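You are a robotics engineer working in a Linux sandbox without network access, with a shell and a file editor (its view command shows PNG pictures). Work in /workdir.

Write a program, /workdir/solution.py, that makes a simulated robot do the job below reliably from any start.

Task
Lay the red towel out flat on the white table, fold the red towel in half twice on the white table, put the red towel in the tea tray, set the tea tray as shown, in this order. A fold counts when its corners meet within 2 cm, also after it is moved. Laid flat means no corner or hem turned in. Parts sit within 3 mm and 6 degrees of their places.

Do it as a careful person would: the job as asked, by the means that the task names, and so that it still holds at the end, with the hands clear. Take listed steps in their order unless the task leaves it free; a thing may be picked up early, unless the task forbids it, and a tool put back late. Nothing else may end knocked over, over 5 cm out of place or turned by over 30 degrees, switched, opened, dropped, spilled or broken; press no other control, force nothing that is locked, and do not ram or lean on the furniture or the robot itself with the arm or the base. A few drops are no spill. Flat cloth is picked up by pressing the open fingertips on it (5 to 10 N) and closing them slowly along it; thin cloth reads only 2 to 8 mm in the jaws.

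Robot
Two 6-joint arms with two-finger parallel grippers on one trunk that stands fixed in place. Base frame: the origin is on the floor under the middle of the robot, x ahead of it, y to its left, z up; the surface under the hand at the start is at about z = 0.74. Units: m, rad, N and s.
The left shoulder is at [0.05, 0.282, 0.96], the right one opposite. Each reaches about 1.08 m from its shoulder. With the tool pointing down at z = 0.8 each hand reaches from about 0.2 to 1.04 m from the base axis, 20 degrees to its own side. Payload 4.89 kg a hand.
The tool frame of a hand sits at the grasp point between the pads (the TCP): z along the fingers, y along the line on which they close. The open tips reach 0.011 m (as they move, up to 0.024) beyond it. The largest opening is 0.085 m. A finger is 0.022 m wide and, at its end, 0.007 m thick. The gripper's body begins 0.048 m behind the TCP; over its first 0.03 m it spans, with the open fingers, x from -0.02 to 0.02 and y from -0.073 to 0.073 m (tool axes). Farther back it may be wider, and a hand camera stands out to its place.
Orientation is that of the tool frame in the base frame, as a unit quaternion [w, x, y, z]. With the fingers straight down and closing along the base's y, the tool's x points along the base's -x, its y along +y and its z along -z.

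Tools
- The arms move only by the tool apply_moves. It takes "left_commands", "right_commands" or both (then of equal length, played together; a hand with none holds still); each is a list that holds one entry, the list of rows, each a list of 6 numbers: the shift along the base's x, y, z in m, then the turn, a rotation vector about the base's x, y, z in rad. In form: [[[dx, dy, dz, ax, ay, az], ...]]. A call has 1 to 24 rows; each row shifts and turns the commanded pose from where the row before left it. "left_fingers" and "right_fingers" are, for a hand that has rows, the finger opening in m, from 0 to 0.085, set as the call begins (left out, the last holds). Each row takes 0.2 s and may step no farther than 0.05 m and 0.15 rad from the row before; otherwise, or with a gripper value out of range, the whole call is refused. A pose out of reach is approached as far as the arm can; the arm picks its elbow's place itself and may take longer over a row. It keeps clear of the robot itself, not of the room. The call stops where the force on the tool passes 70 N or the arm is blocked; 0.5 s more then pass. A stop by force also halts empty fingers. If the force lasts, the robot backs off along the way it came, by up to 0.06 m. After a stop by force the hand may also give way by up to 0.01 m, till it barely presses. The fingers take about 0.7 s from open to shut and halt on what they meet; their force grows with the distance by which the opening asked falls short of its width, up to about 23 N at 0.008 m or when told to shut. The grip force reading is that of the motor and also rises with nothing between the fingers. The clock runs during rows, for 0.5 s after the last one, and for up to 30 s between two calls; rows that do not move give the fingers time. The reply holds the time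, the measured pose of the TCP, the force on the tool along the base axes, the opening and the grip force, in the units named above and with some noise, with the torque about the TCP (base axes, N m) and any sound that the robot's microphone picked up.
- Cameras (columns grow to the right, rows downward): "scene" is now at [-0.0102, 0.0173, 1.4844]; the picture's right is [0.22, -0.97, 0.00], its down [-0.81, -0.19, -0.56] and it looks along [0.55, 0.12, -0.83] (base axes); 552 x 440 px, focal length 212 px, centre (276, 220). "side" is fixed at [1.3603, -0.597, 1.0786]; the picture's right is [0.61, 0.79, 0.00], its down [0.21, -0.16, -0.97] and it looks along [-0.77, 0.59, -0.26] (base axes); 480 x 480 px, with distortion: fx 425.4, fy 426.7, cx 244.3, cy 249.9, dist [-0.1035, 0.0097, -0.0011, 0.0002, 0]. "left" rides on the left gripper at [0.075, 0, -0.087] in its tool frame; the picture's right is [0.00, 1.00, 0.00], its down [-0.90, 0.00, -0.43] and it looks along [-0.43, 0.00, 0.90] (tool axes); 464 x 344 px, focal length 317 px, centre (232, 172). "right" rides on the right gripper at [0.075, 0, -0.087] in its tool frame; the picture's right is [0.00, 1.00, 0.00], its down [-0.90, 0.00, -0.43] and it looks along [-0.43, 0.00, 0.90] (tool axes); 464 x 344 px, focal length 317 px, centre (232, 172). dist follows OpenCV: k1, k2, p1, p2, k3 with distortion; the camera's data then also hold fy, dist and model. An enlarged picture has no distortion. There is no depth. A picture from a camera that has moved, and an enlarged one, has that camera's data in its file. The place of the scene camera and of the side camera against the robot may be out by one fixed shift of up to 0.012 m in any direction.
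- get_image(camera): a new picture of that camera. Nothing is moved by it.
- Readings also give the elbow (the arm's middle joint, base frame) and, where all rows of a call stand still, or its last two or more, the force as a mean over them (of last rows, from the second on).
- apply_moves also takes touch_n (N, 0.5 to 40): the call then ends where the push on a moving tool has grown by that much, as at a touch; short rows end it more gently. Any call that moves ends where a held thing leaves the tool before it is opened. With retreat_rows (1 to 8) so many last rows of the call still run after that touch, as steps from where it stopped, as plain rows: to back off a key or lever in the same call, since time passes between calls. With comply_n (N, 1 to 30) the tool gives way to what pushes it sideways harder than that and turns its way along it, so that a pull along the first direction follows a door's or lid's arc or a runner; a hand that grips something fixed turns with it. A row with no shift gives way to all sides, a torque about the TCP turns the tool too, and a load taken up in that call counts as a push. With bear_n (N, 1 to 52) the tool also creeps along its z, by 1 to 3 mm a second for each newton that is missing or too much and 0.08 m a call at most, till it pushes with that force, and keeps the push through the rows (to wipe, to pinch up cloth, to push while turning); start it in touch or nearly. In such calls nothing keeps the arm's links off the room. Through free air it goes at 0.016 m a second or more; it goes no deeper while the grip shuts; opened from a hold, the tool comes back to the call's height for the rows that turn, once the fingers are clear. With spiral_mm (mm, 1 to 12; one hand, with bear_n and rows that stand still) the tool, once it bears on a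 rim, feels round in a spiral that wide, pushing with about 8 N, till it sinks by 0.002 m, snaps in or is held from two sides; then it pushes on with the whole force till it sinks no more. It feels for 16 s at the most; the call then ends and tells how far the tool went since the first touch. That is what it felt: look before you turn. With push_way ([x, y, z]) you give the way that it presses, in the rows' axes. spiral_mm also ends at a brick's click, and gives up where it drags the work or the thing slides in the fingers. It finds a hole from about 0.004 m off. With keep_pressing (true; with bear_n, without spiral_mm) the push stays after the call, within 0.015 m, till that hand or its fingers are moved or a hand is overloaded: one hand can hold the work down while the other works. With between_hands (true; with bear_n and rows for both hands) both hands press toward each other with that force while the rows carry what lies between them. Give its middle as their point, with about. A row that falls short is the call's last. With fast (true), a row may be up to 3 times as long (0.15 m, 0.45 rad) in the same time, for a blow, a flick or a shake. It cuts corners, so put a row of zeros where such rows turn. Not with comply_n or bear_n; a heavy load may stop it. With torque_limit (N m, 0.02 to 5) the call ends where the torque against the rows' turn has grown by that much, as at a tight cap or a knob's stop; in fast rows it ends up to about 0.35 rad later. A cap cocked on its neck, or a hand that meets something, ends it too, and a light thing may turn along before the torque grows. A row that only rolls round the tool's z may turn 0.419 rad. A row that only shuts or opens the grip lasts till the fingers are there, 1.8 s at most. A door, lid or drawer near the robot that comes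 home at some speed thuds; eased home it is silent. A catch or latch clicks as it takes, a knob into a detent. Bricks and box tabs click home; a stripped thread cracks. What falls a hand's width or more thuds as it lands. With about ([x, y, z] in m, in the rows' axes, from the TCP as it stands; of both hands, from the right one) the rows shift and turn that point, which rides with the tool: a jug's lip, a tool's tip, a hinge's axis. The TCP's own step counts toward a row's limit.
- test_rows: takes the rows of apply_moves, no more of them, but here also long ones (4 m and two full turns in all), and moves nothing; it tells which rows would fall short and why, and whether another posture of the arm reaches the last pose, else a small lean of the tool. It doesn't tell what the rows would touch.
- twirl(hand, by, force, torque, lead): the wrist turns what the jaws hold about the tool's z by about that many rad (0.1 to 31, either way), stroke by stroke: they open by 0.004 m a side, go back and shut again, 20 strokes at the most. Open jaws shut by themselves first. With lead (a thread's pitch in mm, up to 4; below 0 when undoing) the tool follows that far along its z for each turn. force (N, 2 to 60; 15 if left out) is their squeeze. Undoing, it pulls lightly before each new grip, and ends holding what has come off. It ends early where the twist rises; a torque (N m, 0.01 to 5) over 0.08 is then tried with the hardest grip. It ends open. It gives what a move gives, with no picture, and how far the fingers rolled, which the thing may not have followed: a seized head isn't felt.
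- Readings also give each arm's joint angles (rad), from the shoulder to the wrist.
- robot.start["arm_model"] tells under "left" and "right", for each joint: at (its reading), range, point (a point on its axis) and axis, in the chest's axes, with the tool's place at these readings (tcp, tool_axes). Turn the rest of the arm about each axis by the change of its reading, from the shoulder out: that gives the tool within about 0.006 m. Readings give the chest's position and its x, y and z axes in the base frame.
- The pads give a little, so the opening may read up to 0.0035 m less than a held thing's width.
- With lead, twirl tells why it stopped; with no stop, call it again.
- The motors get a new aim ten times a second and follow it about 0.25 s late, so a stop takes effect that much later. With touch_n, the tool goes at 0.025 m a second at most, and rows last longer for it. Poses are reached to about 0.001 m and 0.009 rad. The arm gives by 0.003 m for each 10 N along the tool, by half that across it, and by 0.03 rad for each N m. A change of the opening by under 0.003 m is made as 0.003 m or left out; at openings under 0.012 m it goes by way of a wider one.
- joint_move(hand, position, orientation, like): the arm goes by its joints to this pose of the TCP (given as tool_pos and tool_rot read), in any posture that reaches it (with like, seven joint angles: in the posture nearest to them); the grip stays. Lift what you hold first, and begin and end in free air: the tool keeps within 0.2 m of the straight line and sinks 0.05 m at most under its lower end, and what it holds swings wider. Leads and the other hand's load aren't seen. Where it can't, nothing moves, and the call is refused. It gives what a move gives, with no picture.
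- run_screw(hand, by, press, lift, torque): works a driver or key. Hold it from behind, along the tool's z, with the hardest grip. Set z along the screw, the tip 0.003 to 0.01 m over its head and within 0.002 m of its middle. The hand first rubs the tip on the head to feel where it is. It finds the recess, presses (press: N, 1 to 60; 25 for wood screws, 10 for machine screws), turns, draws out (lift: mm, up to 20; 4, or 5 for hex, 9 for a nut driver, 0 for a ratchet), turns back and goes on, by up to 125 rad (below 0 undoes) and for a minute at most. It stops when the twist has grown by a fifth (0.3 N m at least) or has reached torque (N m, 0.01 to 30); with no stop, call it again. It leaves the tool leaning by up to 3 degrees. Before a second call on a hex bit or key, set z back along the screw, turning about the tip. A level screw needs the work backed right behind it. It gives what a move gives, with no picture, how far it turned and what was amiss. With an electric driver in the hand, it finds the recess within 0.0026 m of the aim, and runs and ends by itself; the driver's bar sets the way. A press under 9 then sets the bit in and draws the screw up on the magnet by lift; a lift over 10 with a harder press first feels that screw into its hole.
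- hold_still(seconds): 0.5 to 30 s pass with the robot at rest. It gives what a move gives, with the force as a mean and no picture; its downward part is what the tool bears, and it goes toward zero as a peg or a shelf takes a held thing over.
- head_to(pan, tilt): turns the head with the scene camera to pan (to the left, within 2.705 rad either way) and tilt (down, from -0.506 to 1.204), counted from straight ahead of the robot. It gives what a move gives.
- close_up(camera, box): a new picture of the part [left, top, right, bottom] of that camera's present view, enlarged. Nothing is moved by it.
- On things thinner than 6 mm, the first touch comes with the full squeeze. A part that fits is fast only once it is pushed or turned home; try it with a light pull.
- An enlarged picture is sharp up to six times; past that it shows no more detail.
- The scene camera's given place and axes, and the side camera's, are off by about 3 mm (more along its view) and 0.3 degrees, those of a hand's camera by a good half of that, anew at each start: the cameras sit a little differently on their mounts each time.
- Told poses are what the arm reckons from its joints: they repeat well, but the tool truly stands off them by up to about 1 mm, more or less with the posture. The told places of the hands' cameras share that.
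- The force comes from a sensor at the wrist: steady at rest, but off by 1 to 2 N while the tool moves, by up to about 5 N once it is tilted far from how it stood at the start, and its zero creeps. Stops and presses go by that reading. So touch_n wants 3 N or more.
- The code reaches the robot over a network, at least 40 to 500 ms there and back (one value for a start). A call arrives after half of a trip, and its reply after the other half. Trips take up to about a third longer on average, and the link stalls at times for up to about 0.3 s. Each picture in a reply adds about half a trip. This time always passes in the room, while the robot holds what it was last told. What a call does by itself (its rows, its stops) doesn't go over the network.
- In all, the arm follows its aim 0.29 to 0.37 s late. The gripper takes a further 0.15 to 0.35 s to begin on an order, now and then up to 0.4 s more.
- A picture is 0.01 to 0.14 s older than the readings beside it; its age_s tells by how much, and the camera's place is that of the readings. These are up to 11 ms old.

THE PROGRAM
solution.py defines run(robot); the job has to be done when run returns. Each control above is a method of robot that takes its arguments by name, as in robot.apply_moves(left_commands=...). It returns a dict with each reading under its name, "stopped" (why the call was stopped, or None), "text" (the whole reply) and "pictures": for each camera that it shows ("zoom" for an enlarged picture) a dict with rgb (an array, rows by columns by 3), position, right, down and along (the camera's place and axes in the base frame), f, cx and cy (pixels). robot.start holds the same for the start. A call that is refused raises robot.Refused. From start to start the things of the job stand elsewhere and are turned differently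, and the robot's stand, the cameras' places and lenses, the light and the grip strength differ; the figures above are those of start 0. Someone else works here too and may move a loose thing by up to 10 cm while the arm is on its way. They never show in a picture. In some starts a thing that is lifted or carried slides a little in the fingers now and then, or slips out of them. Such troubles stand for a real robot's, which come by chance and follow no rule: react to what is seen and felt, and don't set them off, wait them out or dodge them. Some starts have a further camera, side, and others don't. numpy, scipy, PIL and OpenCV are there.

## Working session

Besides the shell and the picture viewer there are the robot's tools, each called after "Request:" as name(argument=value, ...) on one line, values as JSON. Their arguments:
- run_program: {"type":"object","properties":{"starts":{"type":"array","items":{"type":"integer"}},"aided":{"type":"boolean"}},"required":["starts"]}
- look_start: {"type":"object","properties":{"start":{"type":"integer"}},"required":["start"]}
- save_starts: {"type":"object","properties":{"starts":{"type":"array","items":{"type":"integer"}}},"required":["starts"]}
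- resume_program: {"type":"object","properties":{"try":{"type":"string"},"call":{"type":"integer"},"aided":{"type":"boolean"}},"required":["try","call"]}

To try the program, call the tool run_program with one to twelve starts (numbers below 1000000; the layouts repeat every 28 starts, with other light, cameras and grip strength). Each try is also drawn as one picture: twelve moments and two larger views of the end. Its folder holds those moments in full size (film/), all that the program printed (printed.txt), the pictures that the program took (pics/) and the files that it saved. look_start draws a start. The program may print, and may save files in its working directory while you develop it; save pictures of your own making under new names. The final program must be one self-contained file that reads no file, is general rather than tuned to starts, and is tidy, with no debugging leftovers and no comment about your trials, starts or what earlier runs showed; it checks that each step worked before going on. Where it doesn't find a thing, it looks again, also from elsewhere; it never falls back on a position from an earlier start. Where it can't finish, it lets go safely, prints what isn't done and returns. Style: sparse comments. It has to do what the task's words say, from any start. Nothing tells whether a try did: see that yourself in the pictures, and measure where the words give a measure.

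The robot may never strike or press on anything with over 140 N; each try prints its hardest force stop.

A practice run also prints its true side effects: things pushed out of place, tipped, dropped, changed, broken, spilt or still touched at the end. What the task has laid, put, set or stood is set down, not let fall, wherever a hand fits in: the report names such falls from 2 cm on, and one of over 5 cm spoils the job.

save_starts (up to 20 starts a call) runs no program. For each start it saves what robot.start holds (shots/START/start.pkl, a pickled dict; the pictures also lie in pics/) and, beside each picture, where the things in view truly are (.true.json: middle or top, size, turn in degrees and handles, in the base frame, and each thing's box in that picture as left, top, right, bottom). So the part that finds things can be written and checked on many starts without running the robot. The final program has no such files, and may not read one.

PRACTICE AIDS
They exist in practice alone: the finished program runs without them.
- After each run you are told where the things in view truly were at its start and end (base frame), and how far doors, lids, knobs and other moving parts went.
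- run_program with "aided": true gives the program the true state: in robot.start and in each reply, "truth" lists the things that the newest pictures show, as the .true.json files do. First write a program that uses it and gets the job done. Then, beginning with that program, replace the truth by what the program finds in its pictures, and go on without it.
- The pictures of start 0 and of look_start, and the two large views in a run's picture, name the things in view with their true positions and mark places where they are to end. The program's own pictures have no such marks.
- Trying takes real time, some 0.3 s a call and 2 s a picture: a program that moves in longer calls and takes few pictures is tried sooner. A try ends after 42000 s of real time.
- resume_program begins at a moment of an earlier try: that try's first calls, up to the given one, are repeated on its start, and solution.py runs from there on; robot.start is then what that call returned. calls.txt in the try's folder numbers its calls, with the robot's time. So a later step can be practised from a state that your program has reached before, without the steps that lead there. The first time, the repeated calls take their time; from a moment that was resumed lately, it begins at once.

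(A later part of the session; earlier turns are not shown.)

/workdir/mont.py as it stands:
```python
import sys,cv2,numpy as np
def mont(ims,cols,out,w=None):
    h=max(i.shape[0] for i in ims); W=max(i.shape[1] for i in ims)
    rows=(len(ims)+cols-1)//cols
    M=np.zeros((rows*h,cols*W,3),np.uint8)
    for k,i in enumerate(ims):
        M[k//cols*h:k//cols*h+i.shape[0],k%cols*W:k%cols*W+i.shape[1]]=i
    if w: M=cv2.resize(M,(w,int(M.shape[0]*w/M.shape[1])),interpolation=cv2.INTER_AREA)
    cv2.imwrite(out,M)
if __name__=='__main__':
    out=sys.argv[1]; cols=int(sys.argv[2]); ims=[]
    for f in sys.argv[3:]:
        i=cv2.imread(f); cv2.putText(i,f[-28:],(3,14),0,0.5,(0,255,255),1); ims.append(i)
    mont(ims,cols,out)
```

View /workdir/v/m1.png

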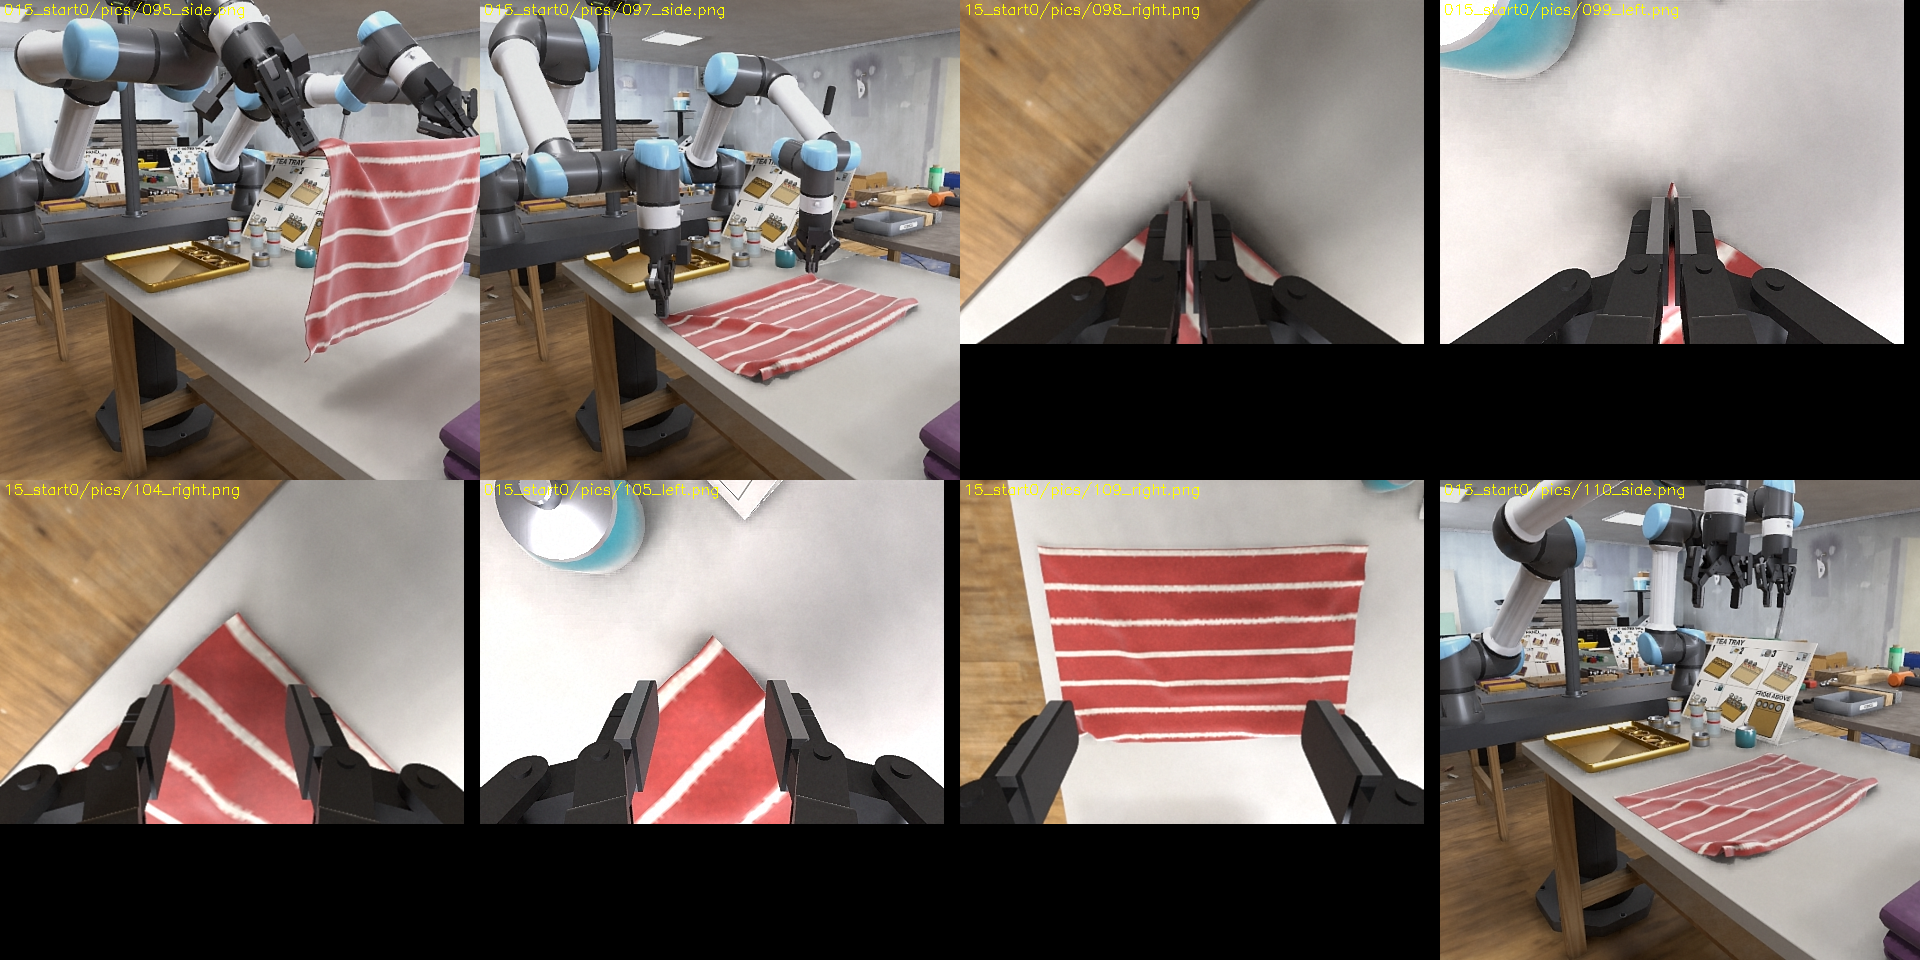

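```bash
cd /workdir && ls && ls dev runs && cat dev/lib0.py && cat dev/e5.py && cat last.sh
```

```text
dev
last.sh
mont.py
pics
runs
shots
solution.py
start0
summ.py
v
dev:
e1.py
e2.py
e3.py
e4.py
e5.py
kin.py
lib0.py
ov.py
reach.py
t.py

runs:
003_start0
004_start9
005_start0
006_start0
007_start0
008_start0
009_start0
010_start0
011_start0
012_start0
013_start0
014_start0
015_start0
import numpy as np, cv2, time, json
from scipy.spatial.transform import Rotation as Rot
DOWN=np.diag([-1.,1,-1])
def R_of(q): return Rot.from_quat([q[1],q[2],q[3],q[0]]).as_matrix()
def rv(v): return Rot.from_rotvec(v).as_matrix()
def Rz(a): return rv([0,0,a])
def Rx(a): return rv([a,0,0])
def Ry(a): return rv([0,a,0])
def ori(yaw,out=0,side=0): return Ry(-out)@Rx(side)@Rz(yaw)@DOWN
LOG=open('log.txt','w'); T0=time.time()
def log(*a): print('[%4d]'%(time.time()-T0),*a,file=LOG,flush=True)
def links(h,p,R):
    sg=1 if h=='right' else -1
    base=np.array([0.06,-0.42*sg,0.96]); z=R[:,2]; W=np.array(p)-0.2418*z
    d=(W-base)[:2]; th=np.arctan2(d[1],d[0])-sg*np.arcsin(0.1338/np.linalg.norm(d))
    e=np.array([np.cos(th),np.sin(th),0]); n=np.array([-np.sin(th),np.cos(th),0])
    a=np.cross(z,n); a/=np.linalg.norm(a)
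    w1=W-0.1*a-sg*0.1268*n
    u,v=(w1-base)@e,(w1-base)[2]; r=np.hypot(u,v)
    return r
def lean(h,p,yaw,lim=0.80):
    best=None
    for t in sorted(np.arange(-0.8,0.81,0.05),key=abs):
        R=Rz(yaw)@Ry(-t)@DOWN
        if links(h,[p[0],p[1],0.765],R)<lim and links(h,[p[0],p[1],0.83],R)<lim+0.008: log('lean',h,round(t,2)); return R
    raise RuntimeError('no reach %s %s'%(h,p))
import pickle
class Bot:
    def __init__(s,robot):
        s.r=robot; s.st=dict(robot.start); s.tw=None; s.see(robot.start,False)
    def see(s,st,show=True):
        for t in st.get('truth') or []:
            if t['name']=='red towel':
                s.tw=t
                if show: log('   towel',t['own_corners'],t['top_z'],t['lies_open'],{k:v for k,v in t.items() if k not in('name','box','own_corners','top_z','lies_open','centre','corners')})
    def up(s,st):
        s.st.update(st); s.see(st,False); return st
    def c(s,i): return np.array(s.tw['own_corners'][i])
    def pos(s,h): return np.array(s.st[h+'_tool_pos'])
    def rot(s,h): return R_of(s.st[h+'_tool_rot'])
    def path(s,left=None,right=None,v=0.2,w=0.7,lf=None,rf=None,tail=0,**kw):
        T={h:t for h,t in (('left',left),('right',right)) if t is not None}
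        cur={h:(s.pos(h),s.rot(h)) for h in T}; rows={h:[] for h in T}
        for k in range(max(len(t) for t in T.values())):
            D={};n=1
            for h,t in T.items():
                t=t[min(k,len(t)-1)]
                p,R=t if isinstance(t,tuple) else (t,None)
                p=cur[h][0] if p is None else np.array(p,float); R=cur[h][1] if R is None else R
                d=p-cur[h][0]; r=Rot.from_matrix(R@cur[h][1].T).as_rotvec(); cur[h]=(p,R)
                if links(h,p,R)>0.815: log('FAR',h,p,links(h,p,R))
                D[h]=np.r_[d,r]; n=max(n,int(np.ceil(np.linalg.norm(d)/(v*.2))),int(np.ceil(np.linalg.norm(r)/(w*.2))))
            for h in T: rows[h]+=[list(map(float,D[h]/n))]*n
        for h in T: rows[h]+=[[0.]*6]*tail
        N=len(rows[h])
        for i in range(0,N,24):
            a={h+'_commands':[r[i:i+24]] for h,r in rows.items()}
            if lf is not None: a['left_fingers']=lf
            if rf is not None: a['right_fingers']=rf
            st=s.up(s.r.apply_moves(**a,**kw))
            if st['stopped']: log('stopped',st['stopped'][:120]); break
        for h in T:
            e=s.pos(h)-cur[h][0]
            if np.linalg.norm(e)>0.005: log('  OFF',h,e.round(3),links(h,*cur[h]))
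            if np.linalg.norm(e)>0.04 and not kw and not st["stopped"]: raise RuntimeError('off')
        return st
    def go(s,left=None,right=None,**kw):
        return s.path(None if left is None else [left],None if right is None else [right],**kw)
    def grip(s,w,n=5,**kw):
        a={}
        for h,x in w.items(): a[h+'_commands']=[[[0.]*6]*n]; a[h+'_fingers']=x
        return s.up(s.r.apply_moves(**a,**kw))
    def show(s,h,tag=''):
        log(tag,'t',s.st['time'],h,s.st[h+'_tool_pos'],'F',s.st[h+'_contact_force'],'w',s.st[h+'_grip_width'],'g',s.st[h+'_grasp_force'])
    def pic(s,c,show=True):
        st=s.r.get_image(camera=c); s.see(st,show)
        s.n=getattr(s,'n',0)+1; pickle.dump((st['pictures'][c],st.get('truth')),open('p_%03d.pkl'%s.n,'wb'))
        return st['pictures'][c]
    def pinch(s,T,w=0.045,N=6,z=0.77):
        f={h[0]+'f':w for h in T}
        s.path(**{h:[([*p[:2],0.83],R),[*p[:2],z]] for h,(p,R) in T.items()},**f)
        s.grip({h:w for h in T},5,bear_n=N)
        for h in T: s.show(h,'bear')
        s.grip({h:0.0 for h in T},4,bear_n=N)
        for h in T: s.show(h,'shut')
        if min(s.st[h+'_grasp_force'] for h in T)<12:
            s.grip({h:0.0 for h in T},2)
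            for h in T: s.show(h,'again')
    def top(s,x=0.74,y=-0.05):
        s.path(left=[s.pos('left')*[1,1,0]+[0,0,max(0.87,s.pos('left')[2])],([0.6,0.27,1.12],ori(0))],right=[s.pos('right')*[1,1,0]+[0,0,max(0.87,s.pos('right')[2])],([x,y,1.10],ori(0,-0.1))],v=0.25,w=0.74)
        s.grip({'right':0.085},2)
        return s.pic('right')
    def zoom(s,c,P,half=40):
        cam=s.r.start['pictures'].get(c) if c=='side' and 'pictures' in s.r.start else None
        cam=dict(position=np.array([1.3603,-0.597,1.0786]),right=np.array([0.6082,0.7938,0]),down=np.array([0.2062,-0.158,-0.9657]),along=np.array([-0.7665,0.5873,-0.2598]),f=425,cx=244,cy=250)
        d=np.array(P)-cam['position']; z=d@cam['along']; u=cam['cx']+cam['f']*(d@cam['right'])/z; v=cam['cy']+cam['f']*(d@cam['down'])/z
        u=np.clip(u,half,480-half); v=np.clip(v,half,480-half)
        s.see(s.r.close_up(camera='side',box=[int(u-half),int(v-half),int(u+half),int(v+half)]))
def run(robot):
    b=Bot(robot); b.pic('right')
    c2=b.c(2)[:2]; c1=b.c(1)[:2]
    b.go(right=([0.75,-0.22,0.9],ori(0.785)),left=([0.8,0.17,0.95],ori(-1.57,0,0.2)),rf=0.035,lf=0.035)
    b.pinch({'right':(c2+[0.016,0.016],ori(0.785)),'left':(c1+[0,-0.023],ori(-1.57,0,0.2))},w=0.035,N=6)
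    yl,yr=0.170,-0.243
    b.path(left=[([0.80,0.16,0.85],ori(-1.2,0,0.2)),([0.9,yl,1.02],ori(-0.8,0.4,0.1)),([1.0,yl,1.08],ori(-0.8,0.75,0.1))],right=[([0.78,yr,0.85],ori(0.785,0.1)),([0.9,yr,1.02],ori(0.785,0.5)),([1.0,yr,1.08],ori(0.785,0.75))],v=0.15,tail=2)
    b.pic('side');b.show('left');b.show('right')
    P=[(0.97,1.02,0.6),(0.87,0.91,0.45),(0.77,0.81,0.2),(0.70,0.772,0.0)]
    b.path(left=[([x,yl,z],ori(-0.8,t,0.0)@Ry(0.25)) for x,z,t in P],right=[([x,yr,z],ori(0.785,t)) for x,z,t in P],v=0.12)
    b.pic('side');b.show('left');b.show('right');b.pic('right');b.pic('left')
    b.grip({'left':0.0,'right':0.0},4,bear_n=4);b.show('left');b.show('right')
    b.grip({'left':0.045,'right':0.045},5,bear_n=4);b.show('left');b.show('right')
    b.go(left=b.pos('left')+[0,0,0.06],right=b.pos('right')+[0,0,0.06])
    b.pic('right');b.pic('left')
    b.top(); b.pic('side')
#!/bin/bash
# usage: last.sh cols [skip]
d=$(ls -d runs/* | tail -1); echo $d; date; cat $d/log.txt 2>/dev/null; tail -5 $d/printed.txt
python3 mont.py v/m1.png ${1:-4} $(ls $d/pics/*.png | grep -v '/000_' | tail -n ${2:-12})
```

View /workdir/start0/pics/000_scene.png

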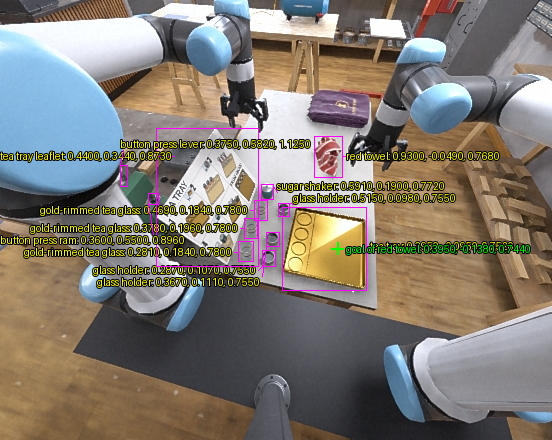

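```bash
cd /workdir && cat runs/015_start0/log.txt; ls runs/015_start0 runs/015_start0/pics; cat runs/015_start0/calls.txt | tail -30; cat runs/015_start0/printed.txt; python3 mont.py v/m1.png 3 $(ls runs/015_start0/pics/*.png | tail -6)
```

```text
[   0]    towel [[0.985, 0.183, 0.744], [0.815, 0.197, 0.741], [0.737, -0.241, 0.741], [1.038, -0.239, 0.75]] 0.769 0.82 {}
[   9] bear t 104.7 right [0.7528, -0.225, 0.7644] F [-1.6, -0.4, 6.3] w 0.0348 g 0.2
[   9] bear t 104.7 left [0.815, 0.1743, 0.7661] F [-0.7, -0.3, 6.4] w 0.0352 g 1.1
[  17] shut t 106.8 right [0.7534, -0.2247, 0.7657] F [1.2, 0.0, 7.3] w 0.0024 g 23.2
[  17] shut t 106.8 left [0.8145, 0.1745, 0.7669] F [-0.6, -0.2, 5.3] w 0.002 g 22.7
[  36]    towel [[0.993, 0.188, 0.806], [1.007, 0.184, 1.054], [0.997, -0.26, 1.056], [1.025, -0.253, 0.802]] 1.082 0.11 {}
[  36]  t 111.0 left [1.0008, 0.1701, 1.0776] F [-1.8, -1.4, -0.5] w 0.0024 g 22.9
[  36]  t 111.0 right [0.9993, -0.2424, 1.0771] F [0.3, 1.8, 1.2] w 0.002 g 22.8
[  56]    towel [[0.956, 0.192, 0.741], [0.685, 0.185, 0.753], [0.684, -0.26, 0.757], [0.979, -0.245, 0.75]] 0.762 0.88 {}
[  56]  t 116.0 left [0.7004, 0.1692, 0.7721] F [0.3, -2.5, -0.2] w 0.002 g 22.7
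[  56]  t 116.0 right [0.7001, -0.2433, 0.7714] F [0.7, 2.5, 0.0] w 0.0024 g 23.4
[  57]    towel [[0.956, 0.192, 0.741], [0.685, 0.185, 0.753], [0.684, -0.261, 0.757], [0.979, -0.245, 0.75]] 0.762 0.88 {}
[  58]    towel [[0.956, 0.192, 0.741], [0.685, 0.185, 0.753], [0.684, -0.261, 0.757], [0.979, -0.245, 0.75]] 0.762 0.88 {}
[  66]  t 118.4 left [0.6995, 0.1703, 0.7682] F [-0.8, -4.3, 4.8] w 0.002 g 22.9
[  66]  t 118.4 right [0.7, -0.2428, 0.7664] F [0.1, 3.2, 1.6] w 0.0024 g 21.9
[  75]  t 120.8 left [0.6985, 0.1719, 0.7654] F [-0.6, 0.9, 4.4] w 0.0448 g 0.7
[  75]  t 120.8 right [0.6997, -0.2437, 0.7631] F [-1.2, -0.8, 5.8] w 0.046 g 1.1
[  78]    towel [[0.955, 0.192, 0.741], [0.682, 0.19, 0.741], [0.682, -0.257, 0.745], [0.981, -0.242, 0.756]] 0.765 0.94 {}
[  79]    towel [[0.955, 0.192, 0.741], [0.682, 0.19, 0.741], [0.682, -0.257, 0.745], [0.981, -0.242, 0.756]] 0.765 0.94 {}
[  84]    towel [[0.955, 0.192, 0.741], [0.682, 0.19, 0.741], [0.682, -0.257, 0.745], [0.981, -0.242, 0.756]] 0.765 0.94 {}
[  84]    towel [[0.955, 0.192, 0.741], [0.682, 0.19, 0.741], [0.682, -0.257, 0.745], [0.981, -0.242, 0.756]] 0.765 0.94 {}
runs/015_start0:
calls.txt
film
film.png
log.txt
p_001.pkl
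p_002.pkl
p_003.pkl
p_004.pkl
p_005.pkl
p_006.pkl
p_007.pkl
p_008.pkl
p_009.pkl
pics
printed.txt
solution.py

runs/015_start0/pics:
086_side.json
086_side.png
087_right.json
087_right.png
095_side.json
095_side.png
097_side.json
097_side.png
098_right.json
098_right.png
099_left.json
099_left.png
104_right.json
104_right.png
105_left.json
105_left.png
109_right.json
109_right.png
110_side.json
110_side.png
54 79.9 s get_image
55 80.1 s get_image
56 85.8 s apply_moves
57 87.4 s apply_moves
58 87.6 s get_image
59 90.1 s apply_moves
60 94.2 s apply_moves
61 96.9 s apply_moves
62 97.1 s get_image
63 97.3 s get_image
64 97.6 s get_image
65 100.9 s apply_moves
66 102.9 s apply_moves
67 104.7 s apply_moves
68 106.8 s apply_moves
69 111.0 s apply_moves
70 111.1 s get_image
71 116.0 s apply_moves
72 116.2 s get_image
73 116.5 s get_image
74 116.7 s get_image
75 118.4 s apply_moves
76 120.8 s apply_moves
77 122.0 s apply_moves
78 122.2 s get_image
79 122.5 s get_image
80 125.9 s apply_moves
81 128.8 s apply_moves
82 128.9 s get_image
83 129.2 s get_image
```

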